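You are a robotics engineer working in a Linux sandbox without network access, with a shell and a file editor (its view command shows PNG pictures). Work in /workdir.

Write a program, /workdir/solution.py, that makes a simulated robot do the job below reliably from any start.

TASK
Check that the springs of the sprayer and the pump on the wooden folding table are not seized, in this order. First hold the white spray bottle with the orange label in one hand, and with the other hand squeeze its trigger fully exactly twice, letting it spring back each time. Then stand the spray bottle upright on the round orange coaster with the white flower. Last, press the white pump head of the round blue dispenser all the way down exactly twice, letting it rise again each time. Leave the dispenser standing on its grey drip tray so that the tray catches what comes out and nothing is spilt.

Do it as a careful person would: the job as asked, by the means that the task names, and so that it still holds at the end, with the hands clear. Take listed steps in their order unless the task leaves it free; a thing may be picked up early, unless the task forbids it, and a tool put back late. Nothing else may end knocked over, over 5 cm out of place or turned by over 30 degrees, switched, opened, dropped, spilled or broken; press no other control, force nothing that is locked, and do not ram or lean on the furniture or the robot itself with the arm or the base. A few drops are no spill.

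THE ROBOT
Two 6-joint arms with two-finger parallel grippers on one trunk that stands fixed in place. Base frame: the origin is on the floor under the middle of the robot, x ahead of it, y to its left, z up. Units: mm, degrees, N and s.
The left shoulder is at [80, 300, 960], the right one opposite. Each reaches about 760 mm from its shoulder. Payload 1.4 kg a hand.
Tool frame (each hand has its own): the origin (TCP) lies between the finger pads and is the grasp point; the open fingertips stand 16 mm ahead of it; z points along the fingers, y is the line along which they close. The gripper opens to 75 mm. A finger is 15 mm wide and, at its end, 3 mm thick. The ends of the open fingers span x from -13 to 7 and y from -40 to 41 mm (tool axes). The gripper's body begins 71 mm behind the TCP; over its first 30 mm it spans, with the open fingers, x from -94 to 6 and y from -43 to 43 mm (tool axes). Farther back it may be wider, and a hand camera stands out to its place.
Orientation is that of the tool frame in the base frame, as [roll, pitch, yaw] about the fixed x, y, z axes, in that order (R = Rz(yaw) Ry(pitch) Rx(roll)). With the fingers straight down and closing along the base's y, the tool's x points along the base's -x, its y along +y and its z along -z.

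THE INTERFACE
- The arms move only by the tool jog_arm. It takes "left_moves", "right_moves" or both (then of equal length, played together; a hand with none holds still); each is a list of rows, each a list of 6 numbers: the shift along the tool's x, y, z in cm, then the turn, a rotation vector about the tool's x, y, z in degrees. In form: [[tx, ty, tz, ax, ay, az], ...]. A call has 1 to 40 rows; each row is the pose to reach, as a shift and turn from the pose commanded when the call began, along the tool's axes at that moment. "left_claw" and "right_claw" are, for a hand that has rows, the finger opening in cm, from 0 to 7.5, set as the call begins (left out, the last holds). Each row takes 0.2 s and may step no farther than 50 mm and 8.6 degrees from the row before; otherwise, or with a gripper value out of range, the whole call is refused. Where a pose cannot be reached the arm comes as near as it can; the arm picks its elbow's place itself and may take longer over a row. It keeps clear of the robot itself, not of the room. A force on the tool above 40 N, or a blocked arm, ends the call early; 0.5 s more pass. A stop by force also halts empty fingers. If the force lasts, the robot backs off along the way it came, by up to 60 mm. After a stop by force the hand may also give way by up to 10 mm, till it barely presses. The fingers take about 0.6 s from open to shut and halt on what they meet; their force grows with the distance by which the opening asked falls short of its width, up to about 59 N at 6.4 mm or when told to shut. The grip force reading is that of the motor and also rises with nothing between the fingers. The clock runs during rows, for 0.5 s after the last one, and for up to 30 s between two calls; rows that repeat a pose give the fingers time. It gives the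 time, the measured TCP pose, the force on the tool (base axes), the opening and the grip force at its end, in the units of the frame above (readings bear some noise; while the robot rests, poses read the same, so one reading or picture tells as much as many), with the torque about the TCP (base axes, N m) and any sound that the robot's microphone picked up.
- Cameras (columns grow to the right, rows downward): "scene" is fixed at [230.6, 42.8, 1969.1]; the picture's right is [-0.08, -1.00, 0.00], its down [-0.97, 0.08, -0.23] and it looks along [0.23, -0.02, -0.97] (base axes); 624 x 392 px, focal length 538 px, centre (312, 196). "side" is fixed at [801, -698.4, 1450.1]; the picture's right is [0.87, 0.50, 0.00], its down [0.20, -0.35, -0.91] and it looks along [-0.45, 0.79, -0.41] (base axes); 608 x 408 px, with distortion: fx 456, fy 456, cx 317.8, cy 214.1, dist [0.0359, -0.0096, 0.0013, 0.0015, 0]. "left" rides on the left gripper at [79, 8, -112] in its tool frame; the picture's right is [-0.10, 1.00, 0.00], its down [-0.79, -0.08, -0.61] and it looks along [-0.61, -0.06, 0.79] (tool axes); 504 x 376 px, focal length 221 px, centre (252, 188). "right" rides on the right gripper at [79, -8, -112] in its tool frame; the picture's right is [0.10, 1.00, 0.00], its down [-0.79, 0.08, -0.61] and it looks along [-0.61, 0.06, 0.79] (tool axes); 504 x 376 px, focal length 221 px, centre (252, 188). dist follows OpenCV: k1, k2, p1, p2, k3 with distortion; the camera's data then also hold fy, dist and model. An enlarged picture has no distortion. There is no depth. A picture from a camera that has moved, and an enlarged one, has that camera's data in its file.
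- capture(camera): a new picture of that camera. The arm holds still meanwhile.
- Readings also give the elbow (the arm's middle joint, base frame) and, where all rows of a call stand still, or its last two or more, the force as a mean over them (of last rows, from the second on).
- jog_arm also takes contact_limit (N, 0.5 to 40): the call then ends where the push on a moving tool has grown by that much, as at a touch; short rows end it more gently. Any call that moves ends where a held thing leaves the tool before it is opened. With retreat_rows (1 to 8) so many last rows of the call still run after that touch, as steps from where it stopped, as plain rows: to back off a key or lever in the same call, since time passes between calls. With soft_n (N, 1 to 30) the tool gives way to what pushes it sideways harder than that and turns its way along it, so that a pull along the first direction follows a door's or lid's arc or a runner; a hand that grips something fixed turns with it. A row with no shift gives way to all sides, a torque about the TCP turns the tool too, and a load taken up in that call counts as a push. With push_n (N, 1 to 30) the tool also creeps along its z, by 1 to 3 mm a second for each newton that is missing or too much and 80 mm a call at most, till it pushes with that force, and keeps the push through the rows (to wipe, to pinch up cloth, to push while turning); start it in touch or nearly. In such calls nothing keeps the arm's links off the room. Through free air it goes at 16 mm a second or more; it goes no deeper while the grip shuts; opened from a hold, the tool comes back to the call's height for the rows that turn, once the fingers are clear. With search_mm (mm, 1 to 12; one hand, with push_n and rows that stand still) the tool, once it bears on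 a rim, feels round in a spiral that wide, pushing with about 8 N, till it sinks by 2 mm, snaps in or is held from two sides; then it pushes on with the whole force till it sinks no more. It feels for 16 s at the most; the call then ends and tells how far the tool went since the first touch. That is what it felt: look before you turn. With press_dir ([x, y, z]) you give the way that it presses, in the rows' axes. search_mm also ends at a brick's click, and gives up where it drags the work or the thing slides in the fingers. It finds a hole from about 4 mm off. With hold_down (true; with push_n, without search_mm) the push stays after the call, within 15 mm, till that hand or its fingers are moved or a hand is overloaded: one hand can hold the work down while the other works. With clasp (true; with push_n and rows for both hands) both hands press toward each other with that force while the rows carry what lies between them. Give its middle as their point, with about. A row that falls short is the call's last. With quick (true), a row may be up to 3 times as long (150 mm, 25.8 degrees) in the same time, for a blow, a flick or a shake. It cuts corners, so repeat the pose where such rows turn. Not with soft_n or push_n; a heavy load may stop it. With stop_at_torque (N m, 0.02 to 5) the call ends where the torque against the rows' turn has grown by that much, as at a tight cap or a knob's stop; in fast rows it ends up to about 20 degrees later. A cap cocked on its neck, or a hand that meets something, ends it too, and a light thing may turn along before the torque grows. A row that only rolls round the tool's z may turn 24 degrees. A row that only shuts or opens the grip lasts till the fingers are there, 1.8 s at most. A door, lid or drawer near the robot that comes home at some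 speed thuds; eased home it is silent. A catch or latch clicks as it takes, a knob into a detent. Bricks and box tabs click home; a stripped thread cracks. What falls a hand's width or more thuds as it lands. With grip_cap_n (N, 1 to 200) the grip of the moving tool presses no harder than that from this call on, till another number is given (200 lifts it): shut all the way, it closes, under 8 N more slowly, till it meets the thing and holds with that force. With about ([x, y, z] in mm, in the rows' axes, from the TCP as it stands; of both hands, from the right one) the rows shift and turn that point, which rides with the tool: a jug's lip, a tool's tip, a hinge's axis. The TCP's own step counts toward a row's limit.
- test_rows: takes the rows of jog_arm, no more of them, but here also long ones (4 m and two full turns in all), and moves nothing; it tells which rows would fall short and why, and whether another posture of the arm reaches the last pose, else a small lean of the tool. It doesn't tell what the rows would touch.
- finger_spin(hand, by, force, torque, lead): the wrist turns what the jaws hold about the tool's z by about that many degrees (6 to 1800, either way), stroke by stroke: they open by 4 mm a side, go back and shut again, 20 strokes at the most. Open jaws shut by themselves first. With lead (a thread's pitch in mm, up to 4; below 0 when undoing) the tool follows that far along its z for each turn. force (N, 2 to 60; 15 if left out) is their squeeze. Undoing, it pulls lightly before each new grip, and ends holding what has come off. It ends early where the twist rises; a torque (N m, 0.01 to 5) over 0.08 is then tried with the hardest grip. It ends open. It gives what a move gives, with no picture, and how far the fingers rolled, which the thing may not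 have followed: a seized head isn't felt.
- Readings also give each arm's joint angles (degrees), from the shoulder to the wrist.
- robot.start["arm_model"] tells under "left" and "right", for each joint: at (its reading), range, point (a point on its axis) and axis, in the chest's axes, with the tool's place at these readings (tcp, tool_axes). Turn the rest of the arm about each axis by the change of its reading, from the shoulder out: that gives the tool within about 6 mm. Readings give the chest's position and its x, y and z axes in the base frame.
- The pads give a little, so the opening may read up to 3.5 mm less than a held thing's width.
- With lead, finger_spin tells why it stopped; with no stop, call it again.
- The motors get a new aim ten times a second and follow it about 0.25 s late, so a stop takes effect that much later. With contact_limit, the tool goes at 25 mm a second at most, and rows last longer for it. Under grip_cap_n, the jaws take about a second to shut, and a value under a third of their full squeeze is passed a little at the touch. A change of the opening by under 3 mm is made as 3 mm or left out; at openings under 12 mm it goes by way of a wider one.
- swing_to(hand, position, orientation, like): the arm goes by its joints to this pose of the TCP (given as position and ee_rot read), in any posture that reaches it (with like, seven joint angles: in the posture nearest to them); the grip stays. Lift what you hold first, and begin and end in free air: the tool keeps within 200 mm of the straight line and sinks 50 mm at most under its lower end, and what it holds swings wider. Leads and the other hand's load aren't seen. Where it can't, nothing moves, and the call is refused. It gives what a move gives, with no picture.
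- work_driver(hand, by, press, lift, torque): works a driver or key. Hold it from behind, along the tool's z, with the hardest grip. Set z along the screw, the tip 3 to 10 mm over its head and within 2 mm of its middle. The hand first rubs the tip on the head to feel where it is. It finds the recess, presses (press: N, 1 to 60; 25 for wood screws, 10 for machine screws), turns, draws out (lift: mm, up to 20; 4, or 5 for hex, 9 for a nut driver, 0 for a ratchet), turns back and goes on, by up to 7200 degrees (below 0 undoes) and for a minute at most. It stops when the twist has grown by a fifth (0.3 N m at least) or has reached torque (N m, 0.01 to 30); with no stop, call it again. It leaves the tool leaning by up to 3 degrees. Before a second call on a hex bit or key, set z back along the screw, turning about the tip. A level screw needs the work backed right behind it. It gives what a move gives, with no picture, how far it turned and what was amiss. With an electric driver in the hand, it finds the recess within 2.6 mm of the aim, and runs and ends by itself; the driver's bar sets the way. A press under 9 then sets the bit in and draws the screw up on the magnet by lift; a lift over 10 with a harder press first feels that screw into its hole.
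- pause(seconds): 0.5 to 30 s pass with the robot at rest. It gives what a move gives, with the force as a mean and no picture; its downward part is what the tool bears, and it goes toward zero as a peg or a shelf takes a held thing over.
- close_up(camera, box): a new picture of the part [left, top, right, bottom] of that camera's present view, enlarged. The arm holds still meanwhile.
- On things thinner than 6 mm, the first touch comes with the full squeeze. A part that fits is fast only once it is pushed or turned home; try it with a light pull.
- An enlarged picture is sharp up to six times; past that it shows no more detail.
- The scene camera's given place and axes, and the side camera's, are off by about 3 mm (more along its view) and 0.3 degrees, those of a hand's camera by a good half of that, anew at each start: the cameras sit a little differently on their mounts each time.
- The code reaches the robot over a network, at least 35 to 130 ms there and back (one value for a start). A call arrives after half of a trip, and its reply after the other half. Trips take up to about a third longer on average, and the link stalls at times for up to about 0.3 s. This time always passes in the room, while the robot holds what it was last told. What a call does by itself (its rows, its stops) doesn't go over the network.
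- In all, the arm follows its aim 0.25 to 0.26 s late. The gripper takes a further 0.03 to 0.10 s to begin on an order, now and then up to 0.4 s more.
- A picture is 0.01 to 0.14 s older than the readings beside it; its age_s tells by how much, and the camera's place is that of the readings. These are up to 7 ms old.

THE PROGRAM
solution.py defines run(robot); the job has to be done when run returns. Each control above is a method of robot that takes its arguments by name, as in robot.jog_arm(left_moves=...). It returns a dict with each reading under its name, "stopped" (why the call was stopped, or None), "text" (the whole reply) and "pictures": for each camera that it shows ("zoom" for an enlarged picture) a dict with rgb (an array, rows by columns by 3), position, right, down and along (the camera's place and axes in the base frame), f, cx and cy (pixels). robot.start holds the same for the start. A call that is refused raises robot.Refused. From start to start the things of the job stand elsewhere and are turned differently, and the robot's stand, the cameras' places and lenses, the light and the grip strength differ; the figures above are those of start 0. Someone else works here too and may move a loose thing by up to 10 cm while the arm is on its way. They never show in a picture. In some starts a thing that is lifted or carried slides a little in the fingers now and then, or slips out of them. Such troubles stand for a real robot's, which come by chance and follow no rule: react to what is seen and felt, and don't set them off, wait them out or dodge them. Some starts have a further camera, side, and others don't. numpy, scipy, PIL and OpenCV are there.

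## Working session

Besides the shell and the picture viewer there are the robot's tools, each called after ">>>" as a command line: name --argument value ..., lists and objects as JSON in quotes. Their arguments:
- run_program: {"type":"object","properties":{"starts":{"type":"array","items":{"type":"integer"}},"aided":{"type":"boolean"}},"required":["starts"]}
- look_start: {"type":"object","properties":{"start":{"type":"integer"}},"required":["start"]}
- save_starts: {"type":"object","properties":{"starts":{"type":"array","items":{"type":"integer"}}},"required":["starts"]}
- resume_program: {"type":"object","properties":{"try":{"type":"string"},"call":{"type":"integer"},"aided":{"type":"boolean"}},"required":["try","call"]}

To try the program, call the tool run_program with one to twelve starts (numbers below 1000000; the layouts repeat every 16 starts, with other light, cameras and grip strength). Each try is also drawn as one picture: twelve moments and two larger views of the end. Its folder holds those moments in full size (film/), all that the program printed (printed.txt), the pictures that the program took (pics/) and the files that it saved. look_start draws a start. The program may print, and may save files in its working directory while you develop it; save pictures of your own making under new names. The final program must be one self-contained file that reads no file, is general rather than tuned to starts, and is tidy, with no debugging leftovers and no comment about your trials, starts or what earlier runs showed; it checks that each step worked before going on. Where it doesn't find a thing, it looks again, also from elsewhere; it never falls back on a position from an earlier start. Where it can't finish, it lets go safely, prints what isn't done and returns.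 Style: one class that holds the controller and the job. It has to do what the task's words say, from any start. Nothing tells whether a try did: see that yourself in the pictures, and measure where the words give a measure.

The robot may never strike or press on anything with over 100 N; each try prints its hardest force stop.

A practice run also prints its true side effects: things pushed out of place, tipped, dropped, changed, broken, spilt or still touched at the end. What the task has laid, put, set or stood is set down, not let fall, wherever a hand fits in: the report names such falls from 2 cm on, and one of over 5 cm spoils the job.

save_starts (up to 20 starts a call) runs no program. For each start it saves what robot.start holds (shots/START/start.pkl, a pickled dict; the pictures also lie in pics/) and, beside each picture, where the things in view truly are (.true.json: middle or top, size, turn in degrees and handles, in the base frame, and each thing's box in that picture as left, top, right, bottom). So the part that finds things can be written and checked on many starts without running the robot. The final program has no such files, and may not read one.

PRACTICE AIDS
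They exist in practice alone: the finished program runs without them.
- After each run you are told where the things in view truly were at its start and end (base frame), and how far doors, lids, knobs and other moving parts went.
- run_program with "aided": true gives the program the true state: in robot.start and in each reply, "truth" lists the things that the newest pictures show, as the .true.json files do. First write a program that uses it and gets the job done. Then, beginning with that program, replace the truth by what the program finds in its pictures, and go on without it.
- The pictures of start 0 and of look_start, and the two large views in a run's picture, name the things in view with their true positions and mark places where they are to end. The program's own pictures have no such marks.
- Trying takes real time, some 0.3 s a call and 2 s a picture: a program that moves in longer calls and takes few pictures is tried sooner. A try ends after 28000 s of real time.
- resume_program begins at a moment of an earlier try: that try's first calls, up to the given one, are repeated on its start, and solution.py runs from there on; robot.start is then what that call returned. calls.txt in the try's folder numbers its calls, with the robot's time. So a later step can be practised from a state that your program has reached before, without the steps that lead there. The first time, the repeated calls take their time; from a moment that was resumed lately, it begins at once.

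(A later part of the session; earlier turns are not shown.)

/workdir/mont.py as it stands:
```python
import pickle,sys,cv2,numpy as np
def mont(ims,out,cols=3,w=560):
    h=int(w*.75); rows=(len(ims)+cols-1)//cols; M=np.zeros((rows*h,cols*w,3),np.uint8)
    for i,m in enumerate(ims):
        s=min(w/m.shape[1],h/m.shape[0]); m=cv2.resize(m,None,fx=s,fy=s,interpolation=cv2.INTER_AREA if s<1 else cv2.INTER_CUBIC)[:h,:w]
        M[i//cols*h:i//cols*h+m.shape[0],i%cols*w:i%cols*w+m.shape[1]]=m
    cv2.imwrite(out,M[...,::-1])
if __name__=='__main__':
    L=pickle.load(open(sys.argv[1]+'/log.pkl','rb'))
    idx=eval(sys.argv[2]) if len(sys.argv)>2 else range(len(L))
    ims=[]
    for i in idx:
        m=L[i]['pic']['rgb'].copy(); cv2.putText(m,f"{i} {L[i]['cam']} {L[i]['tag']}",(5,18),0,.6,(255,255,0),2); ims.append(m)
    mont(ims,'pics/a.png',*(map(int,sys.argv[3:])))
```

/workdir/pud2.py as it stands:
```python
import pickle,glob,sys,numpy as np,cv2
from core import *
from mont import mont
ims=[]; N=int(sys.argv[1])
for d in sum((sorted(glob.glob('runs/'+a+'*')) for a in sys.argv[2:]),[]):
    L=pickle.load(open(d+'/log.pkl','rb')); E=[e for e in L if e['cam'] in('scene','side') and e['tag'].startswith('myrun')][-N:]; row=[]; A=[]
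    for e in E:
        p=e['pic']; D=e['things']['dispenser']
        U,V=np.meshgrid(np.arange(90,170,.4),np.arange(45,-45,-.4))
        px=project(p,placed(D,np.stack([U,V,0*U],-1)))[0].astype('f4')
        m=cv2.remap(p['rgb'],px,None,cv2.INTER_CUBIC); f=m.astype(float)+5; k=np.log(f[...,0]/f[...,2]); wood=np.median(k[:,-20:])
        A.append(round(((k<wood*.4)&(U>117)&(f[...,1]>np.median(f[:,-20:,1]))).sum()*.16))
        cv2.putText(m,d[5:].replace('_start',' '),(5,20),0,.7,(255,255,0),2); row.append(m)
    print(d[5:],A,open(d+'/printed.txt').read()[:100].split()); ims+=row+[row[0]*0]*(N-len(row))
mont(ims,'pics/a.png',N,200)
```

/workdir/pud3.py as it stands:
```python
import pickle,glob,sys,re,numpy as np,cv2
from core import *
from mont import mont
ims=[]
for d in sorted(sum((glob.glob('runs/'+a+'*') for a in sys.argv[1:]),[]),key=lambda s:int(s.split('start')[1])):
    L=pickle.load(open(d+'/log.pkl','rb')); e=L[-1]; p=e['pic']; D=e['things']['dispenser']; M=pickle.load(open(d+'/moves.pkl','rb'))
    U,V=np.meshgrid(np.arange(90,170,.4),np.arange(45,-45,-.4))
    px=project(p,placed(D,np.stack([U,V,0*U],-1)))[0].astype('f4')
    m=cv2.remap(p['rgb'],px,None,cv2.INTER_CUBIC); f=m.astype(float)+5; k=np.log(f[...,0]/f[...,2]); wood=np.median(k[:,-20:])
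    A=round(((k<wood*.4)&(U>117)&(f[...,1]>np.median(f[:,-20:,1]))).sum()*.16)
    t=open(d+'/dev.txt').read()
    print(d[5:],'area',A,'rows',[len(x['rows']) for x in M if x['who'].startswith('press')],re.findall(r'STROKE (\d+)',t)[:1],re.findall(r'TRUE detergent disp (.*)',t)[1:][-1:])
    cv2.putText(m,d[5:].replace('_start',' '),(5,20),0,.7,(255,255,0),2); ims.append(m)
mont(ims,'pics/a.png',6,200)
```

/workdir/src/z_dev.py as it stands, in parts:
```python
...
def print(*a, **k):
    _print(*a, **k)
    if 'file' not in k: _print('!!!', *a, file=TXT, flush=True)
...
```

>>> run_program --starts '[17,18,21,22,24,29,32,35,39,42,44,46]' --aided true

```text
start 17: the program ran to its end; ended at 174 s after 139 calls; force stops 0; side effects: none; picture: runs/023_start17/film.png
truly, at the start (base frame, mm): stain spray middle [634.0, -95.0, 1015.0], turned 94.0 degrees; stain spray trigger middle [637.0, -132.0, 1105.0], turned to -0.0 degrees (shut 0.0, open 20.0); orange felt coaster with transfer middle [491.0, -368.0, 882.0], turned -165.0 degrees; detergent pump middle [620.0, 144.0, 1076.0], slid to -0.0 (shut 0.0, open 18.0); detergent dispenser middle [620.0, 167.0, 980.0], turned 0.0 degrees; odds and ends tray middle [620.0, 142.0, 895.0], turned 90.0 degrees; stain kit drawer middle [647.0, 360.0, 750.0], slid to 0.0 (shut 0.0, open 336.0); kitchen scale tare button middle [714.0, -318.0, 899.0], slid to -0.0 (shut 0.0, open 2.0); stain brush middle [720.0, 307.0, 897.0], turned -80.0 degrees; blue washcloth middle [543.0, -602.0, 883.0], its own corners [[436.0, -505.0, 883.0], [444.0, -703.0, 883.0], [643.0, -695.0, 884.0], [635.0, -498.0, 884.0]], 100% lying open; sponge middle [720.0, 437.0, 896.0]; sock drawer middle [647.0,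 -80.0, 750.0], slid to -0.0 (shut 0.0, open 336.0); spare pacs drawer middle [647.0, -520.0, 750.0], slid to 0.0 (shut 0.0, open 336.0); kitchen scale middle [800.0, -263.0, 889.0], turned -90.0 degrees; brass door key middle [835.0, 345.0, 881.0], turned -70.0 degrees
truly, at the end (base frame, mm): stain spray middle [498.0, -371.0, 1020.0], turned -9.0 degrees; stain spray trigger middle [462.0, -365.0, 1110.0], turned to -0.0 degrees (shut 0.0, open 20.0); orange felt coaster with transfer middle [491.0, -368.0, 882.0], turned -165.0 degrees; detergent pump middle [620.0, 144.0, 1076.0], slid to -0.0 (shut 0.0, open 18.0); detergent dispenser middle [620.0, 167.0, 980.0], turned 0.0 degrees; blue washcloth middle [543.0, -602.0, 883.0], its own corners [[436.0, -505.0, 883.0], [444.0, -703.0, 883.0], [643.0, -695.0, 884.0], [635.0, -498.0, 884.0]], 100% lying open; odds and ends tray middle [620.0, 142.0, 895.0], turned 90.0 degrees; kitchen scale tare button middle [714.0, -318.0, 899.0], slid to -0.0 (shut 0.0, open 2.0); stain brush middle [720.0, 307.0, 897.0], turned -80.0 degrees
truly, parts that move: stain spray trigger turns from 0 (shut) to 20 (open) degrees: -0 at the start, -0 to 20 on the way, -0 at the end; detergent pump slides from 0 (shut) to 18 (open) mm: -0 at the start, -0 to 18 on the way, -0 at the end; stain kit drawer slides from 0 (shut) to 336 (open) mm: 0 at the start, 0 to 0 on the way, 0 at the end; kitchen scale tare button slides from 0 (shut) to 2 (open) mm: -0 at the start, -0 to -0 on the way, -0 at the end; sock drawer slides from 0 (shut) to 336 (open) mm: -0 at the start, -0 to -0 on the way, -0 at the end; spare pacs drawer slides from 0 (shut) to 336 (open) mm: 0 at the start, 0 to 0 on the way, 0 at the end; clothes peg leg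 turns from 0 (shut) to 22 (open) degrees: -0 at the start, -0 to -0 on the way, -0 at the end; clothes peg leg turns from 0 (shut) to 22 (open) degrees: -0 at the start, -0 to -0 on the way, -0 at the end
The job is done.

start 18: the program ran to its end; ended at 198 s after 162 calls; force stops 0; side effects: spilled 6 ml or g; picture: runs/023_start18/film.png
truly, at the start (base frame, mm): stain spray middle [637.0, -140.0, 1015.0], turned 51.0 degrees; stain spray trigger middle [614.0, -168.0, 1105.0], turned to -0.0 degrees (shut 0.0, open 20.0); orange felt coaster with transfer middle [627.0, -390.0, 882.0], turned 11.0 degrees; detergent pump middle [670.0, 101.0, 1076.0], slid to -0.0 (shut 0.0, open 18.0); stain kit drawer middle [697.0, 360.0, 750.0], slid to 0.0 (shut 0.0, open 336.0); detergent dispenser middle [670.0, 124.0, 980.0], turned 0.0 degrees; odds and ends tray middle [670.0, 99.0, 895.0], turned 90.0 degrees; blue washcloth middle [593.0, -602.0, 883.0], its own corners [[486.0, -505.0, 883.0], [494.0, -703.0, 883.0], [693.0, -695.0, 884.0], [685.0, -498.0, 884.0]], 100% lying open; kitchen scale tare button middle [764.0, -361.0, 899.0], slid to -0.0 (shut 0.0, open 2.0); stain brush middle [770.0, 264.0, 897.0], turned -80.0 degrees; sponge middle [770.0, 394.0, 896.0]; spare pacs drawer middle [697.0, -520.0, 750.0], slid to 0.0 (shut 0.0, open 336.0); sock drawer middle [697.0, -80.0, 750.0], slid to -0.0 (shut 0.0, open 336.0)
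truly, at the end (base frame, mm): stain spray middle [632.0, -389.0, 1020.0], turned -10.0 degrees; stain spray trigger middle [595.0, -383.0, 1110.0], turned to -0.0 degrees (shut 0.0, open 20.0); orange felt coaster with transfer middle [627.0, -390.0, 882.0], turned 11.0 degrees; detergent pump middle [670.0, 101.0, 1076.0], slid to -0.0 (shut 0.0, open 18.0); detergent dispenser middle [670.0, 124.0, 980.0], turned 0.0 degrees; blue washcloth middle [593.0, -602.0, 883.0], its own corners [[486.0, -505.0, 883.0], [494.0, -703.0, 883.0], [693.0, -695.0, 884.0], [685.0, -498.0, 884.0]], 100% lying open
truly, parts that move: stain spray trigger turns from 0 (shut) to 20 (open) degrees: -0 at the start, -0 to 20 on the way, -0 at the end; detergent pump slides from 0 (shut) to 18 (open) mm: -0 at the start, -0 to 18 on the way, -0 at the end; stain kit drawer slides from 0 (shut) to 336 (open) mm: 0 at the start, 0 to 0 on the way, 0 at the end; kitchen scale tare button slides from 0 (shut) to 2 (open) mm: -0 at the start, -0 to -0 on the way, -0 at the end; spare pacs drawer slides from 0 (shut) to 336 (open) mm: 0 at the start, 0 to 0 on the way, 0 at the end; sock drawer slides from 0 (shut) to 336 (open) mm: -0 at the start, -0 to -0 on the way, -0 at the end; clothes peg leg turns from 0 (shut) to 22 (open) degrees: -0 at the start, -0 to -0 on the way, -0 at the end; clothes peg leg turns from 0 (shut) to 22 (open) degrees: -0 at the start, -0 to -0 on the way, -0 at the end
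Trying again: the trigger was not pulled all the way.
The job is done.

start 21: the program ran to its end; ended at 10 s after 11 calls; force stops 0; side effects: none; picture: runs/023_start21/film.png
truly, at the start (base frame, mm): stain spray middle [537.0, 22.0, 1015.0], turned 6.0 degrees; stain spray trigger middle [500.0, 18.0, 1105.0], turned to -0.0 degrees (shut 0.0, open 20.0); orange felt coaster with transfer middle [457.0, -80.0, 882.0], turned 177.0 degrees; detergent pump middle [559.0, 177.0, 1076.0], slid to -0.0 (shut 0.0, open 18.0); odds and ends tray middle [559.0, 175.0, 895.0], turned 90.0 degrees; detergent dispenser middle [559.0, 200.0, 980.0], turned 0.0 degrees; kitchen scale tare button middle [653.0, -285.0, 899.0], slid to -0.0 (shut 0.0, open 2.0); stain brush middle [659.0, 340.0, 897.0], turned -80.0 degrees; stain kit drawer middle [647.0, 360.0, 750.0], slid to 0.0 (shut 0.0, open 336.0); sponge middle [659.0, 470.0, 896.0]; blue washcloth middle [543.0, -602.0, 883.0], its own corners [[436.0, -505.0, 883.0], [444.0, -703.0, 883.0], [643.0, -695.0, 884.0], [635.0, -498.0, 884.0]], 100% lying open; kitchen scale middle [739.0, -230.0, 889.0], turned -90.0 degrees; sock drawer middle [647.0, -80.0, 750.0], slid to -0.0 (shut 0.0, open 336.0); spare pacs drawer middle [647.0, -520.0, 750.0], slid to 0.0 (shut 0.0, open 336.0); dosing cup middle [769.0, 510.0, 910.0], turned -90.0 degrees; brass door key middle [835.0, 345.0, 881.0], turned -70.0 degrees
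truly, at the end (base frame, mm): stain spray middle [537.0, 22.0, 1015.0], turned 6.0 degrees; stain spray trigger middle [500.0, 18.0, 1105.0], turned to -0.0 degrees (shut 0.0, open 20.0); orange felt coaster with transfer middle [457.0, -80.0, 882.0], turned 177.0 degrees; detergent pump middle [559.0, 177.0, 1076.0], slid to -0.0 (shut 0.0, open 18.0); detergent dispenser middle [559.0, 200.0, 980.0], turned 0.0 degrees; odds and ends tray middle [559.0, 175.0, 895.0], turned 90.0 degrees; stain brush middle [659.0, 340.0, 897.0], turned -80.0 degrees; kitchen scale tare button middle [653.0, -285.0, 899.0], slid to -0.0 (shut 0.0, open 2.0); sponge middle [659.0, 470.0, 896.0]; blue washcloth middle [543.0, -602.0, 883.0], its own corners [[436.0, -505.0, 883.0], [444.0, -703.0, 883.0], [643.0, -695.0, 884.0], [635.0, -498.0, 884.0]], 100% lying open
truly, parts that move: stain spray trigger turns from 0 (shut) to 20 (open) degrees: -0 at the start, -0 to -0 on the way, -0 at the end; detergent pump slides from 0 (shut) to 18 (open) mm: -0 at the start, -0 to -0 on the way, -0 at the end; kitchen scale tare button slides from 0 (shut) to 2 (open) mm: -0 at the start, -0 to -0 on the way, -0 at the end; stain kit drawer slides from 0 (shut) to 336 (open) mm: 0 at the start, 0 to 0 on the way, 0 at the end; sock drawer slides from 0 (shut) to 336 (open) mm: -0 at the start, -0 to -0 on the way, -0 at the end; spare pacs drawer slides from 0 (shut) to 336 (open) mm: 0 at the start, 0 to 0 on the way, 0 at the end
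  return _methods._mean(a, axis=axis, dtype=dtype,
  ret = ret.dtype.type(ret / rcount)

start 22: the program ran to its end; ended at 140 s after 117 calls; force stops 0; side effects: none; picture: runs/023_start22/film.png
truly, at the start (base frame, mm): stain spray middle [610.0, -32.0, 1015.0], turned 7.0 degrees; stain spray trigger middle [573.0, -37.0, 1105.0], turned to -0.0 degrees (shut 0.0, open 20.0); orange felt coaster with transfer middle [554.0, -250.0, 882.0], turned 105.0 degrees; detergent pump middle [563.0, 127.0, 1076.0], slid to -0.0 (shut 0.0, open 18.0); detergent dispenser middle [563.0, 150.0, 980.0], turned 0.0 degrees; odds and ends tray middle [563.0, 125.0, 895.0], turned 90.0 degrees; kitchen scale tare button middle [657.0, -335.0, 899.0], slid to -0.0 (shut 0.0, open 2.0); stain brush middle [663.0, 290.0, 897.0], turned -80.0 degrees; stain kit drawer middle [647.0, 310.0, 750.0], slid to 0.0 (shut 0.0, open 336.0); sponge middle [663.0, 420.0, 896.0]; sock drawer middle [647.0, -130.0, 750.0], slid to -0.0 (shut 0.0, open 336.0); kitchen scale middle [743.0, -280.0, 889.0], turned -90.0 degrees; blue washcloth middle [543.0, -652.0, 883.0], its own corners [[436.0, -555.0, 883.0], [444.0, -753.0, 883.0], [643.0, -745.0, 884.0], [635.0, -548.0, 884.0]], 100% lying open; spare pacs drawer middle [647.0, -570.0, 750.0], slid to 0.0 (shut 0.0, open 336.0); dosing cup middle [773.0, 460.0, 910.0], turned -90.0 degrees; brass door key middle [835.0, 295.0, 881.0], turned -70.0 degrees
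truly, at the end (base frame, mm): stain spray middle [558.0, -249.0, 1020.0], turned 5.0 degrees; stain spray trigger middle [521.0, -252.0, 1110.0], turned to -0.0 degrees (shut 0.0, open 20.0); orange felt coaster with transfer middle [554.0, -250.0, 882.0], turned 105.0 degrees; detergent pump middle [563.0, 127.0, 1076.0], slid to -0.0 (shut 0.0, open 18.0); detergent dispenser middle [563.0, 150.0, 980.0], turned 0.0 degrees; kitchen scale tare button middle [657.0, -335.0, 899.0], slid to -0.0 (shut 0.0, open 2.0); odds and ends tray middle [563.0, 125.0, 895.0], turned 90.0 degrees; stain brush middle [663.0, 290.0, 897.0], turned -80.0 degrees; sponge middle [663.0, 420.0, 896.0]
truly, parts that move: stain spray trigger turns from 0 (shut) to 20 (open) degrees: -0 at the start, -0 to 20 on the way, -0 at the end; detergent pump slides from 0 (shut) to 18 (open) mm: -0 at the start, -0 to 18 on the way, -0 at the end; kitchen scale tare button slides from 0 (shut) to 2 (open) mm: -0 at the start, -0 to -0 on the way, -0 at the end; stain kit drawer slides from 0 (shut) to 336 (open) mm: 0 at the start, 0 to 0 on the way, 0 at the end; sock drawer slides from 0 (shut) to 336 (open) mm: -0 at the start, -0 to -0 on the way, -0 at the end; spare pacs drawer slides from 0 (shut) to 336 (open) mm: 0 at the start, 0 to 0 on the way, 0 at the end; clothes peg leg turns from 0 (shut) to 22 (open) degrees: -0 at the start, -0 to -0 on the way, -0 at the end; clothes peg leg turns from 0 (shut) to 22 (open) degrees: -0 at the start, -0 to -0 on the way, -0 at the end
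The job is done.

start 24: the program ran to its end; ended at 210 s after 178 calls; force stops 0; side effects: spilled 4 ml or g; picture: runs/023_start24/film.png
truly, at the start (base frame, mm): stain spray middle [638.0, 5.0, 1015.0], turned 135.0 degrees; stain spray trigger middle [663.0, -21.0, 1105.0], turned to -0.0 degrees (shut 0.0, open 20.0); orange felt coaster with transfer middle [585.0, -251.0, 882.0], turned -31.0 degrees; detergent pump middle [720.0, 217.0, 1076.0], slid to -0.0 (shut 0.0, open 18.0); blue washcloth middle [643.0, -502.0, 883.0], its own corners [[536.0, -405.0, 883.0], [544.0, -603.0, 883.0], [743.0, -595.0, 884.0], [735.0, -398.0, 884.0]], 100% lying open; odds and ends tray middle [720.0, 215.0, 895.0], turned 90.0 degrees; detergent dispenser middle [720.0, 240.0, 980.0], turned 0.0 degrees; spare pacs drawer middle [747.0, -420.0, 750.0], slid to 0.0 (shut 0.0, open 336.0); stain kit drawer middle [747.0, 460.0, 750.0], slid to 0.0 (shut 0.0, open 336.0); kitchen scale tare button middle [814.0, -245.0, 899.0], slid to -0.0 (shut 0.0, open 2.0); stain brush middle [820.0, 380.0, 897.0], turned -80.0 degrees
truly, at the end (base frame, mm): stain spray middle [588.0, -250.0, 1020.0], turned 5.0 degrees; stain spray trigger middle [551.0, -253.0, 1110.0], turned to -0.0 degrees (shut 0.0, open 20.0); orange felt coaster with transfer middle [585.0, -251.0, 882.0], turned -31.0 degrees; detergent pump middle [720.0, 217.0, 1076.0], slid to -0.0 (shut 0.0, open 18.0); blue washcloth middle [643.0, -502.0, 883.0], its own corners [[536.0, -405.0, 883.0], [544.0, -603.0, 883.0], [743.0, -595.0, 884.0], [735.0, -398.0, 884.0]], 100% lying open; detergent dispenser middle [720.0, 240.0, 980.0], turned 0.0 degrees
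truly, parts that move: stain spray trigger turns from 0 (shut) to 20 (open) degrees: -0 at the start, -0 to 20 on the way, -0 at the end; detergent pump slides from 0 (shut) to 18 (open) mm: -0 at the start, -0 to 18 on the way, -0 at the end; spare pacs drawer slides from 0 (shut) to 336 (open) mm: 0 at the start, 0 to 0 on the way, 0 at the end; stain kit drawer slides from 0 (shut) to 336 (open) mm: 0 at the start, 0 to 0 on the way, 0 at the end; kitchen scale tare button slides from 0 (shut) to 2 (open) mm: -0 at the start, -0 to -0 on the way, -0 at the end; sock drawer slides from 0 (shut) to 336 (open) mm: -0 at the start, -0 to -0 on the way, -0 at the end
The job is done.

start 29: the program ran to its end; ended at 907 s after 749 calls; force stops 0; side effects: none; picture: runs/023_start29/film.png
truly, at the start (base frame, mm): stain spray middle [654.0, -33.0, 1015.0], turned 23.0 degrees; stain spray trigger middle [620.0, -47.0, 1105.0], turned to -0.0 degrees (shut 0.0, open 20.0); orange felt coaster with transfer middle [520.0, -262.0, 882.0], turned -52.0 degrees; detergent pump middle [670.0, 149.0, 1076.0], slid to -0.0 (shut 0.0, open 18.0); detergent dispenser middle [670.0, 172.0, 980.0], turned 0.0 degrees; odds and ends tray middle [670.0, 147.0, 895.0], turned 90.0 degrees; stain kit drawer middle [697.0, 360.0, 750.0], slid to 0.0 (shut 0.0, open 336.0); blue washcloth middle [593.0, -602.0, 883.0], its own corners [[486.0, -505.0, 883.0], [494.0, -703.0, 883.0], [693.0, -695.0, 884.0], [685.0, -498.0, 884.0]], 100% lying open; kitchen scale tare button middle [764.0, -313.0, 899.0], slid to -0.0 (shut 0.0, open 2.0); stain brush middle [770.0, 312.0, 897.0], turned -80.0 degrees; spare pacs drawer middle [697.0, -520.0, 750.0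], slid to 0.0 (shut 0.0, open 336.0); sponge middle [770.0, 442.0, 896.0]; sock drawer middle [697.0, -80.0, 750.0], slid to -0.0 (shut 0.0, open 336.0)
truly, at the end (base frame, mm): stain spray middle [628.0, -54.0, 1015.0], turned 47.0 degrees; stain spray trigger middle [603.0, -81.0, 1105.0], turned to -0.0 degrees (shut 0.0, open 20.0); orange felt coaster with transfer middle [520.0, -262.0, 882.0], turned -52.0 degrees; detergent pump middle [670.0, 149.0, 1076.0], slid to -0.0 (shut 0.0, open 18.0); detergent dispenser middle [670.0, 172.0, 980.0], turned 0.0 degrees; blue washcloth middle [593.0, -602.0, 883.0], its own corners [[486.0, -505.0, 883.0], [494.0, -703.0, 883.0], [693.0, -695.0, 884.0], [685.0, -498.0, 884.0]], 100% lying open; odds and ends tray middle [670.0, 147.0, 895.0], turned 90.0 degrees
truly, parts that move: stain spray trigger turns from 0 (shut) to 20 (open) degrees: -0 at the start, -0 to 20 on the way, -0 at the end; detergent pump slides from 0 (shut) to 18 (open) mm: -0 at the start, -0 to -0 on the way, -0 at the end; stain kit drawer slides from 0 (shut) to 336 (open) mm: 0 at the start, 0 to 0 on the way, 0 at the end; kitchen scale tare button slides from 0 (shut) to 2 (open) mm: -0 at the start, -0 to -0 on the way, -0 at the end; spare pacs drawer slides from 0 (shut) to 336 (open) mm: 0 at the start, 0 to 0 on the way, 0 at the end; sock drawer slides from 0 (shut) to 336 (open) mm: -0 at the start, -0 to -0 on the way, -0 at the end; clothes peg leg turns from 0 (shut) to 22 (open) degrees: -0 at the start, -0 to -0 on the way, -0 at the end; clothes peg leg turns from 0 (shut) to 22 (open) degrees: -0 at the start, -0 to -0 on the way, -0 at the end
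Trying again: the trigger was not pulled all the way.
Trying again: the right hand does not get to its place.
Trying again: the right hand does not get to its place.
Trying again: the right hand does not get to its place.
Trying again: the right hand does not get to its place.
Trying again: the right hand does not get to its place.
Trying again: the right hand does not get to its place.
Trying again: the right hand does not get to its place.
Trying again: the right hand does not get to its place.
Trying again: the right hand does not get to its place.
Trying again: the right hand does not get to its place.
Trying again: the right hand does not get to its place.
Not done: squeezing the trigger twice, standing the bottle on the coaster, pressing the pump twice

start 32: the program ran to its end; ended at 138 s after 115 calls; force stops 0; side effects: none; picture: runs/023_start32/film.png
truly, at the start (base frame, mm): stain spray middle [613.0, -52.0, 1015.0], turned 73.0 degrees; stain spray trigger middle [602.0, -87.0, 1105.0], turned to -0.0 degrees (shut 0.0, open 20.0); orange felt coaster with transfer middle [433.0, -88.0, 882.0], turned -79.0 degrees; detergent pump middle [570.0, 189.0, 1076.0], slid to -0.0 (shut 0.0, open 18.0); odds and ends tray middle [570.0, 187.0, 895.0], turned 90.0 degrees; detergent dispenser middle [570.0, 212.0, 980.0], turned 0.0 degrees; blue washcloth middle [493.0, -552.0, 883.0], its own corners [[386.0, -455.0, 883.0], [394.0, -653.0, 883.0], [593.0, -645.0, 884.0], [585.0, -448.0, 884.0]], 100% lying open; stain kit drawer middle [597.0, 410.0, 750.0], slid to 0.0 (shut 0.0, open 336.0); kitchen scale tare button middle [664.0, -273.0, 899.0], slid to -0.0 (shut 0.0, open 2.0); spare pacs drawer middle [597.0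, -470.0, 750.0], slid to 0.0 (shut 0.0, open 336.0); stain brush middle [670.0, 352.0, 897.0], turned -80.0 degrees; sponge middle [670.0, 482.0, 896.0]; sock drawer middle [597.0, -30.0, 750.0], slid to -0.0 (shut 0.0, open 336.0)
truly, at the end (base frame, mm): stain spray middle [439.0, -85.0, 1020.0], turned 30.0 degrees; stain spray trigger middle [407.0, -103.0, 1110.0], turned to -0.0 degrees (shut 0.0, open 20.0); orange felt coaster with transfer middle [433.0, -88.0, 882.0], turned -79.0 degrees; detergent pump middle [570.0, 189.0, 1076.0], slid to -0.0 (shut 0.0, open 18.0); detergent dispenser middle [570.0, 212.0, 980.0], turned 0.0 degrees; blue washcloth middle [493.0, -552.0, 883.0], its own corners [[386.0, -455.0, 883.0], [394.0, -653.0, 883.0], [593.0, -645.0, 884.0], [585.0, -448.0, 884.0]], 100% lying open; odds and ends tray middle [570.0, 187.0, 895.0], turned 90.0 degrees; kitchen scale tare button middle [664.0, -273.0, 899.0], slid to -0.0 (shut 0.0, open 2.0); stain brush middle [670.0, 352.0, 897.0], turned -80.0 degrees; sponge middle [670.0, 482.0, 896.0]
truly, parts that move: stain spray trigger turns from 0 (shut) to 20 (open) degrees: -0 at the start, -0 to 20 on the way, -0 at the end; detergent pump slides from 0 (shut) to 18 (open) mm: -0 at the start, -0 to 18 on the way, -0 at the end; stain kit drawer slides from 0 (shut) to 336 (open) mm: 0 at the start, 0 to 0 on the way, 0 at the end; kitchen scale tare button slides from 0 (shut) to 2 (open) mm: -0 at the start, -0 to -0 on the way, -0 at the end; spare pacs drawer slides from 0 (shut) to 336 (open) mm: 0 at the start, 0 to 0 on the way, 0 at the end; sock drawer slides from 0 (shut) to 336 (open) mm: -0 at the start, -0 to -0 on the way, -0 at the end; clothes peg leg turns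 from 0 (shut) to 22 (open) degrees: -0 at the start, -0 to -0 on the way, -0 at the end; clothes peg leg turns from 0 (shut) to 22 (open) degrees: -0 at the start, -0 to -0 on the way, -0 at the end
The job is done.

start 35: the program ran to its end; ended at 133 s after 116 calls; force stops 0; side effects: none; picture: runs/023_start35/film.png
truly, at the start (base frame, mm): stain spray middle [570.0, -65.0, 1015.0], turned -135.0 degrees; stain spray trigger middle [596.0, -39.0, 1105.0], turned to -0.0 degrees (shut 0.0, open 20.0); orange felt coaster with transfer middle [565.0, -371.0, 882.0], turned 35.0 degrees; detergent pump middle [620.0, 117.0, 1076.0], slid to -0.0 (shut 0.0, open 18.0); detergent dispenser middle [620.0, 140.0, 980.0], turned 0.0 degrees; odds and ends tray middle [620.0, 115.0, 895.0], turned 90.0 degrees; stain kit drawer middle [647.0, 360.0, 750.0], slid to 0.0 (shut 0.0, open 336.0); kitchen scale tare button middle [714.0, -345.0, 899.0], slid to -0.0 (shut 0.0, open 2.0); stain brush middle [720.0, 280.0, 897.0], turned -80.0 degrees; blue washcloth middle [543.0, -602.0, 883.0], its own corners [[436.0, -505.0, 883.0], [444.0, -703.0, 883.0], [643.0, -695.0, 884.0], [635.0, -498.0, 884.0]], 100% lying open; sponge middle [720.0, 410.0, 896.0]; sock drawer middle [647.0, -80.0, 750.0], slid to -0.0 (shut 0.0, open 336.0); spare pacs drawer middle [647.0, -520.0, 750.0], slid to 0.0 (shut 0.0, open 336.0); kitchen scale middle [800.0, -290.0, 889.0], turned -90.0 degrees; brass door key middle [835.0, 345.0, 881.0], turned -70.0 degrees
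truly, at the end (base frame, mm): stain spray middle [575.0, -372.0, 1020.0], turned 170.0 degrees; stain spray trigger middle [611.0, -378.0, 1110.0], turned to -0.0 degrees (shut 0.0, open 20.0); orange felt coaster with transfer middle [566.0, -371.0, 882.0], turned 35.0 degrees; detergent pump middle [620.0, 117.0, 1076.0], slid to -0.0 (shut 0.0, open 18.0); detergent dispenser middle [620.0, 140.0, 980.0], turned 0.0 degrees; blue washcloth middle [543.0, -602.0, 883.0], its own corners [[436.0, -505.0, 883.0], [444.0, -703.0, 883.0], [643.0, -695.0, 884.0], [635.0, -498.0, 884.0]], 100% lying open; odds and ends tray middle [620.0, 115.0, 895.0], turned 90.0 degrees; kitchen scale tare button middle [714.0, -345.0, 899.0], slid to -0.0 (shut 0.0, open 2.0); stain brush middle [720.0, 280.0, 897.0], turned -80.0 degrees; sponge middle [720.0, 410.0, 896.0]
truly, parts that move: stain spray trigger turns from 0 (shut) to 20 (open) degrees: -0 at the start, -0 to 20 on the way, -0 at the end; detergent pump slides from 0 (shut) to 18 (open) mm: -0 at the start, -0 to 18 on the way, -0 at the end; stain kit drawer slides from 0 (shut) to 336 (open) mm: 0 at the start, 0 to 0 on the way, 0 at the end; kitchen scale tare button slides from 0 (shut) to 2 (open) mm: -0 at the start, -0 to -0 on the way, -0 at the end; sock drawer slides from 0 (shut) to 336 (open) mm: -0 at the start, -0 to -0 on the way, -0 at the end; spare pacs drawer slides from 0 (shut) to 336 (open) mm: 0 at the start, 0 to 0 on the way, 0 at the end; clothes peg leg turns from 0 (shut) to 22 (open) degrees: -0 at the start, -0 to -0 on the way, -0 at the end; clothes peg leg turns from 0 (shut) to 22 (open) degrees: -0 at the start, -0 to -0 on the way, -0 at the end
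The job is done.

start 39: the program ran to its end; ended at 142 s after 115 calls; force stops 0; side effects: none; picture: runs/023_start39/film.png
truly, at the start (base frame, mm): stain spray middle [508.0, -79.0, 1015.0], turned 3.0 degrees; stain spray trigger middle [471.0, -81.0, 1105.0], turned to -0.0 degrees (shut 0.0, open 20.0); orange felt coaster with transfer middle [444.0, -324.0, 882.0], turned -112.0 degrees; detergent pump middle [537.0, 177.0, 1076.0], slid to -0.0 (shut 0.0, open 18.0); odds and ends tray middle [537.0, 175.0, 895.0], turned 90.0 degrees; detergent dispenser middle [537.0, 200.0, 980.0], turned 0.0 degrees; kitchen scale tare button middle [631.0, -285.0, 899.0], slid to -0.0 (shut 0.0, open 2.0); stain kit drawer middle [597.0, 360.0, 750.0], slid to 0.0 (shut 0.0, open 336.0); stain brush middle [637.0, 340.0, 897.0], turned -80.0 degrees; blue washcloth middle [493.0, -602.0, 883.0], its own corners [[386.0, -505.0, 883.0], [394.0, -703.0, 883.0], [593.0, -695.0, 884.0], [585.0, -498.0, 884.0]], 100% lying open; sponge middle [637.0, 470.0, 896.0]; spare pacs drawer middle [597.0, -520.0, 750.0], slid to 0.0 (shut 0.0, open 336.0); sock drawer middle [597.0, -80.0, 750.0], slid to -0.0 (shut 0.0, open 336.0); kitchen scale middle [717.0, -230.0, 889.0], turned -90.0 degrees
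truly, at the end (base frame, mm): stain spray middle [449.0, -325.0, 1020.0], turned -5.0 degrees; stain spray trigger middle [412.0, -322.0, 1110.0], turned to -0.0 degrees (shut 0.0, open 20.0); orange felt coaster with transfer middle [444.0, -325.0, 882.0], turned -112.0 degrees; detergent pump middle [537.0, 177.0, 1076.0], slid to -0.0 (shut 0.0, open 18.0); detergent dispenser middle [537.0, 200.0, 980.0], turned 0.0 degrees; odds and ends tray middle [537.0, 175.0, 895.0], turned 90.0 degrees; stain brush middle [637.0, 340.0, 897.0], turned -80.0 degrees; kitchen scale tare button middle [631.0, -285.0, 899.0], slid to -0.0 (shut 0.0, open 2.0); blue washcloth middle [493.0, -602.0, 883.0], its own corners [[386.0, -505.0, 883.0], [394.0, -703.0, 883.0], [593.0, -695.0, 884.0], [585.0, -498.0, 884.0]], 100% lying open; sponge middle [637.0, 470.0, 896.0]
truly, parts that move: stain spray trigger turns from 0 (shut) to 20 (open) degrees: -0 at the start, -0 to 20 on the way, -0 at the end; detergent pump slides from 0 (shut) to 18 (open) mm: -0 at the start, -0 to 18 on the way, -0 at the end; kitchen scale tare button slides from 0 (shut) to 2 (open) mm: -0 at the start, -0 to -0 on the way, -0 at the end; stain kit drawer slides from 0 (shut) to 336 (open) mm: 0 at the start, 0 to 0 on the way, 0 at the end; spare pacs drawer slides from 0 (shut) to 336 (open) mm: 0 at the start, 0 to 0 on the way, 0 at the end; sock drawer slides from 0 (shut) to 336 (open) mm: -0 at the start, -0 to -0 on the way, -0 at the end; clothes peg leg turns from 0 (shut) to 22 (open) degrees: -0 at the start, -0 to -0 on the way, -0 at the end; clothes peg leg turns from 0 (shut) to 22 (open) degrees: -0 at the start, -0 to -0 on the way, -0 at the end
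The job is done.

start 42: the program ran to its end; ended at 169 s after 143 calls; force stops 0; side effects: none; picture: runs/023_start42/film.png
truly, at the start (base frame, mm): stain spray middle [601.0, -11.0, 1015.0], turned 103.0 degrees; stain spray trigger middle [609.0, -47.0, 1105.0], turned to -0.0 degrees (shut 0.0, open 20.0); orange felt coaster with transfer middle [503.0, -258.0, 882.0], turned -23.0 degrees; detergent pump middle [579.0, 177.0, 1076.0], slid to -0.0 (shut 0.0, open 18.0); odds and ends tray middle [579.0, 175.0, 895.0], turned 90.0 degrees; detergent dispenser middle [579.0, 200.0, 980.0], turned 0.0 degrees; kitchen scale tare button middle [673.0, -285.0, 899.0], slid to -0.0 (shut 0.0, open 2.0); stain brush middle [679.0, 340.0, 897.0], turned -80.0 degrees; stain kit drawer middle [647.0, 360.0, 750.0], slid to 0.0 (shut 0.0, open 336.0); sponge middle [679.0, 470.0, 896.0]; blue washcloth middle [543.0, -602.0, 883.0], its own corners [[436.0, -505.0, 883.0], [444.0, -703.0, 883.0], [643.0, -695.0, 884.0], [635.0, -498.0, 884.0]], 100% lying open; sock drawer middle [647.0, -80.0, 750.0], slid to -0.0 (shut 0.0, open 336.0); spare pacs drawer middle [647.0, -520.0, 750.0], slid to 0.0 (shut 0.0, open 336.0); kitchen scale middle [759.0, -230.0, 889.0], turned -90.0 degrees; brass door key middle [835.0, 345.0, 881.0], turned -70.0 degrees; dosing cup middle [789.0, 510.0, 910.0], turned -90.0 degrees
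truly, at the end (base frame, mm): stain spray middle [505.0, -257.0, 1020.0], turned 3.0 degrees; stain spray trigger middle [469.0, -259.0, 1110.0], turned to -0.0 degrees (shut 0.0, open 20.0); orange felt coaster with transfer middle [503.0, -258.0, 882.0], turned -23.0 degrees; detergent pump middle [579.0, 177.0, 1076.0], slid to -0.0 (shut 0.0, open 18.0); detergent dispenser middle [579.0, 200.0, 980.0], turned 0.0 degrees; odds and ends tray middle [579.0, 175.0, 895.0], turned 90.0 degrees; kitchen scale tare button middle [673.0, -285.0, 899.0], slid to -0.0 (shut 0.0, open 2.0); stain brush middle [679.0, 340.0, 897.0], turned -80.0 degrees; blue washcloth middle [543.0, -602.0, 883.0], its own corners [[436.0, -505.0, 883.0], [444.0, -703.0, 883.0], [643.0, -695.0, 884.0], [635.0, -498.0, 884.0]], 100% lying open; sponge middle [679.0, 470.0, 896.0]
truly, parts that move: stain spray trigger turns from 0 (shut) to 20 (open) degrees: -0 at the start, -0 to 20 on the way, -0 at the end; detergent pump slides from 0 (shut) to 18 (open) mm: -0 at the start, -0 to 18 on the way, -0 at the end; kitchen scale tare button slides from 0 (shut) to 2 (open) mm: -0 at the start, -0 to -0 on the way, -0 at the end; stain kit drawer slides from 0 (shut) to 336 (open) mm: 0 at the start, 0 to 0 on the way, 0 at the end; sock drawer slides from 0 (shut) to 336 (open) mm: -0 at the start, -0 to -0 on the way, -0 at the end; spare pacs drawer slides from 0 (shut) to 336 (open) mm: 0 at the start, 0 to 0 on the way, 0 at the end; clothes peg leg turns from 0 (shut) to 22 (open) degrees: -0 at the start, -0 to -0 on the way, -0 at the end; clothes peg leg turns from 0 (shut) to 22 (open) degrees: -0 at the start, -0 to -0 on the way, -0 at the end
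The job is done.

start 44: the program ran to its end; ended at 169 s after 144 calls; force stops 0; side effects: spilled 3 ml or g; picture: runs/023_start44/film.png
truly, at the start (base frame, mm): stain spray middle [588.0, -157.0, 1015.0], turned 76.0 degrees; stain spray trigger middle [580.0, -193.0, 1105.0], turned to -0.0 degrees (shut 0.0, open 20.0); orange felt coaster with transfer middle [495.0, -294.0, 882.0], turned -70.0 degrees; detergent pump middle [588.0, 127.0, 1076.0], slid to -0.0 (shut 0.0, open 18.0); detergent dispenser middle [588.0, 150.0, 980.0], turned 0.0 degrees; odds and ends tray middle [588.0, 125.0, 895.0], turned 90.0 degrees; kitchen scale tare button middle [682.0, -335.0, 899.0], slid to -0.0 (shut 0.0, open 2.0); stain kit drawer middle [647.0, 310.0, 750.0], slid to 0.0 (shut 0.0, open 336.0); stain brush middle [688.0, 290.0, 897.0], turned -80.0 degrees; sponge middle [688.0, 420.0, 896.0]; sock drawer middle [647.0, -130.0, 750.0], slid to -0.0 (shut 0.0, open 336.0); kitchen scale middle [768.0, -280.0, 889.0], turned -90.0 degrees; blue washcloth middle [543.0, -652.0, 883.0], its own corners [[436.0, -555.0, 883.0], [444.0, -753.0, 883.0], [643.0, -745.0, 884.0], [635.0, -548.0, 884.0]], 100% lying open; spare pacs drawer middle [647.0, -570.0, 750.0], slid to 0.0 (shut 0.0, open 336.0); dosing cup middle [798.0, 460.0, 910.0], turned -90.0 degrees; brass door key middle [835.0, 295.0, 881.0], turned -70.0 degrees
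truly, at the end (base frame, mm): stain spray middle [500.0, -293.0, 1020.0], turned 0.0 degrees; stain spray trigger middle [463.0, -293.0, 1110.0], turned to -0.0 degrees (shut 0.0, open 20.0); orange felt coaster with transfer middle [495.0, -294.0, 882.0], turned -70.0 degrees; detergent pump middle [588.0, 127.0, 1076.0], slid to -0.0 (shut 0.0, open 18.0); detergent dispenser middle [588.0, 150.0, 980.0], turned 0.0 degrees; kitchen scale tare button middle [682.0, -335.0, 899.0], slid to -0.0 (shut 0.0, open 2.0); odds and ends tray middle [588.0, 125.0, 895.0], turned 90.0 degrees; stain brush middle [688.0, 290.0, 897.0], turned -80.0 degrees; sponge middle [688.0, 420.0, 896.0]; blue washcloth middle [543.0, -652.0, 883.0], its own corners [[436.0, -555.0, 883.0], [444.0, -753.0, 883.0], [643.0, -745.0, 884.0], [635.0, -548.0, 884.0]], 100% lying open
truly, parts that move: stain spray trigger turns from 0 (shut) to 20 (open) degrees: -0 at the start, -0 to 20 on the way, -0 at the end; detergent pump slides from 0 (shut) to 18 (open) mm: -0 at the start, -0 to 18 on the way, -0 at the end; kitchen scale tare button slides from 0 (shut) to 2 (open) mm: -0 at the start, -0 to -0 on the way, -0 at the end; stain kit drawer slides from 0 (shut) to 336 (open) mm: 0 at the start, 0 to 0 on the way, 0 at the end; sock drawer slides from 0 (shut) to 336 (open) mm: -0 at the start, -0 to -0 on the way, -0 at the end; spare pacs drawer slides from 0 (shut) to 336 (open) mm: 0 at the start, 0 to 0 on the way, 0 at the end; clothes peg leg turns from 0 (shut) to 22 (open) degrees: -0 at the start, -0 to -0 on the way, -0 at the end; clothes peg leg turns from 0 (shut) to 22 (open) degrees: -0 at the start, -0 to -0 on the way, -0 at the end
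The job is done.

start 46: the program ran to its end; ended at 173 s after 141 calls; force stops 0; side effects: none; picture: runs/023_start46/film.png
truly, at the start (base frame, mm): stain spray middle [489.0, -67.0, 1015.0], turned -47.0 degrees; stain spray trigger middle [464.0, -40.0, 1105.0], turned to -0.0 degrees (shut 0.0, open 20.0); orange felt coaster with transfer middle [473.0, -247.0, 882.0], turned -152.0 degrees; detergent pump middle [576.0, 127.0, 1076.0], slid to -0.0 (shut 0.0, open 18.0); detergent dispenser middle [576.0, 150.0, 980.0], turned 0.0 degrees; odds and ends tray middle [576.0, 125.0, 895.0], turned 90.0 degrees; kitchen scale tare button middle [670.0, -335.0, 899.0], slid to -0.0 (shut 0.0, open 2.0); stain brush middle [676.0, 290.0, 897.0], turned -80.0 degrees; stain kit drawer middle [647.0, 310.0, 750.0], slid to 0.0 (shut 0.0, open 336.0); sponge middle [676.0, 420.0, 896.0]; sock drawer middle [647.0, -130.0, 750.0], slid to -0.0 (shut 0.0, open 336.0); kitchen scale middle [756.0, -280.0, 889.0], turned -90.0 degrees; blue washcloth middle [543.0, -652.0, 883.0], its own corners [[436.0, -555.0, 883.0], [444.0, -753.0, 883.0], [643.0, -745.0, 884.0], [635.0, -548.0, 884.0]], 100% lying open; spare pacs drawer middle [647.0, -570.0, 750.0], slid to 0.0 (shut 0.0, open 336.0); dosing cup middle [786.0, 460.0, 910.0], turned -90.0 degrees; brass door key middle [835.0, 295.0, 881.0], turned -70.0 degrees
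truly, at the end (base frame, mm): stain spray middle [474.0, -250.0, 1020.0], turned 7.0 degrees; stain spray trigger middle [437.0, -254.0, 1110.0], turned to -0.0 degrees (shut 0.0, open 20.0); orange felt coaster with transfer middle [473.0, -248.0, 882.0], turned -153.0 degrees; detergent pump middle [576.0, 127.0, 1076.0], slid to -0.0 (shut 0.0, open 18.0); detergent dispenser middle [576.0, 150.0, 980.0], turned 0.0 degrees; odds and ends tray middle [576.0, 125.0, 895.0], turned 90.0 degrees; kitchen scale tare button middle [670.0, -335.0, 899.0], slid to -0.0 (shut 0.0, open 2.0); stain brush middle [676.0, 290.0, 897.0], turned -80.0 degrees; sponge middle [676.0, 420.0, 896.0]; blue washcloth middle [543.0, -652.0, 883.0], its own corners [[436.0, -555.0, 883.0], [444.0, -753.0, 883.0], [643.0, -745.0, 884.0], [635.0, -548.0, 884.0]], 100% lying open
truly, parts that move: stain spray trigger turns from 0 (shut) to 20 (open) degrees: -0 at the start, -0 to 20 on the way, -0 at the end; detergent pump slides from 0 (shut) to 18 (open) mm: -0 at the start, -0 to 18 on the way, -0 at the end; kitchen scale tare button slides from 0 (shut) to 2 (open) mm: -0 at the start, -0 to -0 on the way, -0 at the end; stain kit drawer slides from 0 (shut) to 336 (open) mm: 0 at the start, 0 to 0 on the way, 0 at the end; sock drawer slides from 0 (shut) to 336 (open) mm: -0 at the start, -0 to -0 on the way, -0 at the end; spare pacs drawer slides from 0 (shut) to 336 (open) mm: 0 at the start, 0 to 0 on the way, 0 at the end
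The job is done.
```

```bash
cd /workdir && python pud3.py 023_start17 023_start18 023_start22 023_start24 023_start3 023_start4; python sm.py 023 | grep -v 'does not get' | cut -c1-220; tail -22 runs/023_start21/dev.txt | cut -c1-150
```

```text
023_start17 area 1011 rows [5, 3, 8, 3, 3, 8] ['80'] []
023_start18 area 2271 rows [4, 2, 8, 4, 2, 8] ['120'] []
023_start22 area 333 rows [4, 3, 8, 4, 3, 8] ['80'] []
023_start24 area 1404 rows [4, 2, 7, 4, 2, 7] ['120'] []
023_start32 area 624 rows [3, 4, 8, 4, 3, 8] ['80'] []
023_start35 area 862 rows [4, 2, 8, 4, 2, 8] ['120'] []
023_start39 area 234 rows [4, 4, 8, 3, 4, 8] ['60'] []
023_start42 area 551 rows [4, 3, 8, 4, 3, 8] ['80'] []
023_start44 area 976 rows [4, 2, 8, 4, 2, 8] ['120'] []
023_start46 area 339 rows [4, 4, 8, 3, 4, 8] ['60'] []
023_start17 t 172.6 trig 20.0 -0.0 20.0 -0.0 w 48.4 51.9 | pull 0.0 -0.5 0.0 | pump 18.0 -0.0 18.0 -0.0 dep 17.7 17.5 | off 7 -2 tilt 1
      low: sight#24=0.57
023_start18 t 197.1 trig 20.0 -0.0 20.0 -0.0 w 50.8 32.5 51.4 | pull -1.1 -0.8 -0.8 -1.1 | pump 18.0 -0.0 18.0 -0.0 dep 19.1 18.6 | off 6 0 tilt 1
      !!! Trying again: the trigger was not pulled all the way.
      low: 
023_start21 t 7.5 trig  w  | pull  | pump  dep  | off 80 102 tilt 0
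      !!! 
      low: measure#3=0.18 measure#4=0.2
023_start22 t 139.1 trig 20.0 -0.0 20.0 -0.0 w 52.1 51.8 | pull -0.9 -1.1 -0.9 | pump 18.0 -0.0 18.0 -0.0 dep 16.2 16.0 | off 4 2 tilt 0
      low: 
023_start24 t 209.4 trig 20.0 -0.0 20.0 -0.0 w 52.4 52.2 | pull -0.4 -0.7 -0.7 | pump 17.5 -0.0 18.0 -0.0 dep 21.2 21.7 | off 3 1 tilt 0
      low: 
023_start29 t 906.8 trig 20.0 -0.0 w 50.9 0.0 | pull 0.2 0.1 | pump  dep  | off 109 210 tilt 0
      !!! Trying again: the trigger was not pulled all the way.
      !!! Not done: squeezing the trigger twice, standing the bottle on the coaster, pressing the pump twice
      low: 
023_start32 t 137.2 trig 20.0 -0.0 20.0 -0.0 w 52.4 52.4 | pull 0.2 -0.2 0.7 | pump 18.0 -0.0 18.0 -0.0 dep 19.8 19.8 | off 6 3 tilt 0
      low: 
023_start35 t 131.5 trig 20.0 -0.0 20.0 -0.0 w 50.5 50.5 | pull -1.0 -1.1 -1.1 | pump 18.0 -0.0 18.0 -0.0 dep 18.1 18.2 | off 12 -2 tilt 1
      low: 
023_start39 t 141.3 trig 20.0 -0.0 20.0 -0.0 w 52.1 52.1 | pull -1.1 -1.0 -1.3 | pump 18.0 -0.0 18.0 -0.0 dep 17.7 16.8 | off 4 0 tilt 0
      low: 
023_start42 t 167.6 trig 20.0 -0.0 20.0 -0.0 w 52.4 52.4 | pull -0.8 -0.6 -0.9 | pump 18.0 -0.0 18.0 -0.0 dep 17.7 17.6 | off 2 1 tilt 0
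      low: 
023_start44 t 167.9 trig 20.0 -0.0 20.0 -0.0 w 52.2 52.5 | pull -0.6 -0.5 -0.6 | pump 18.0 -0.0 18.0 -0.0 dep 17.6 17.7 | off 5 1 tilt 0
      low: 
023_start46 t 171.7 trig 20.0 -0.0 20.0 -0.0 w 52.2 52.2 | pull -1.7 -2.0 -1.4 | pump 18.0 -0.0 18.0 -0.0 dep 18.1 17.7 | off 1 -3 tilt 0
      low: 
    try: j.run()
         ~~~~~^^
  File "solution.py", line 989, in run
    self.find(name)
    ~~~~~~~~~^^^^^^
  File "solution.py", line 715, in find
    pose = self.locate(name)
  File "solution.py", line 708, in locate
    pose = self.measure(name, guess, camera)
  File "solution.py", line 697, in measure
    pose, met, _ = fit(picture, THINGS[name], guess, ways, True)
                   ~~~^^^^^^^^^^^^^^^^^^^^^^^^^^^^^^^^^^^^^^^^^^
  File "solution.py", line 1016, in fit
    out = _fit(picture, shape, guess, ways, wide)
  File "solution.py", line 350, in fit
    scores = likeness(picture, cv2.GaussianBlur(picture["maps"], (0, 0), blur), rim, places, turns, reach)
                               ~~~~~~~~~~~~~~~~^^^^^^^^^^^^^^^^^^^^^^^^^^^^^^^
cv2.error: OpenCV(4.12.0) /io/opencv/modules/imgproc/src/smooth.dispatch.cpp:293: error: (-215:Assertion failed) ksize.width > 0 && ksize.width % 2 ==


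!!! 
cpu 2.067611168
```

View /workdir/pics/a.png

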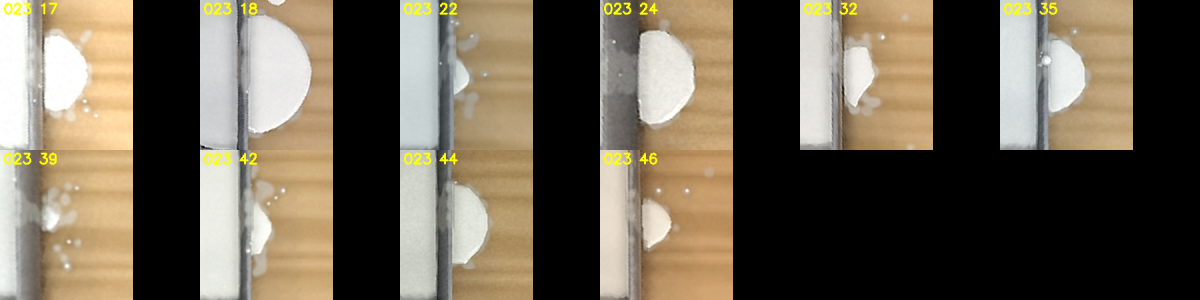

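```bash
cd /workdir && ls runs | sed 's/_start.*//' | uniq -c | tr '\n' ' '; echo; python - <<'E'
import glob,pickle,os
for d in sorted(glob.glob('runs/01[0-9]*')):
    if not os.path.exists(d+'/moves.pkl'): continue
    M=pickle.load(open(d+'/moves.pkl','rb'))
    r=[len(x['rows']) for x in M if x['who'].startswith(('press','myrun'))]
    print(d[5:],r[:30])
E
ls runs/019*/ | head -20; python pud2.py 7 018 019 017 2>&1 | tail -20
```

```text
      2 002       4 003       1 004       3 005       2 006       1 007       2 008       1 009       1 010       1 011       4 012       3 013       1 014       5 015       2 016       2 017       2 018       3 019       4 020      12 021       4 022      12 023 
015_start0 []
015_start1 []
015_start2 []
015_start3 []
015_start8 []
017_start0 [3, 10, 3, 10, 10, 5, 9, 9, 9, 9, 10, 9, 7, 5, 10, 9, 9, 10, 9, 9, 8, 6, 1, 1, 1, 4, 40, 40, 40, 24]
017_start1 [3, 10, 3, 10, 10, 5, 9, 9, 10, 10, 9, 10, 7, 5, 10, 10, 9, 9, 9, 10, 8, 6, 1, 1, 1, 4, 40, 40, 40, 27]
018_start0 [3, 10, 3, 10, 7, 1, 1, 1, 1, 5, 4, 7, 1, 4, 4, 7, 1, 4, 4, 7, 1, 3, 4, 7, 1, 4, 4, 7, 1, 4]
018_start7 [3, 10, 3, 10, 7, 3, 3, 3, 3, 3, 3, 3, 1, 7]
019_start0 [3, 10, 3, 10, 6, 1, 4, 3, 7, 1, 1, 1, 4, 3, 7, 1, 4, 3, 7, 1, 4, 3, 7, 1, 4, 3, 7, 1, 4, 3]
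019_start7 [3, 10, 3, 10, 7, 1, 1, 4, 4, 7, 1, 4, 4, 7, 1, 3, 4, 8, 1, 4, 5, 7, 1, 3, 5, 7, 1, 3, 5, 7]
019_start9 [3, 10, 3, 10, 6, 1, 1, 4, 4, 7, 1, 1, 4, 4, 7, 1, 4, 4, 7, 1, 3, 4, 7, 1, 4, 4, 7, 1, 4, 4]
runs/019_start0/:
calls.txt
dev.txt
film
film.png
log.pkl
moves.pkl
pics
printed.txt
solution.py

runs/019_start7/:
calls.txt
dev.txt
film
film.png
log.pkl
moves.pkl
pics
printed.txt
018_start0 [622, 1036, 1441, 1798, 2096, 2469] []
018_start7 [] ['RuntimeError:', 'the', 'dispenser', 'is', 'not', 'to', 'be', 'seen']
Traceback (most recent call last):
  File "/workdir/pud2.py", line 14, in <module>
    print(d[5:],A,open(d+'/printed.txt').read()[:100].split()); ims+=row+[row[0]*0]*(N-len(row))
                                                                          ~~~^^^
IndexError: list index out of range
```

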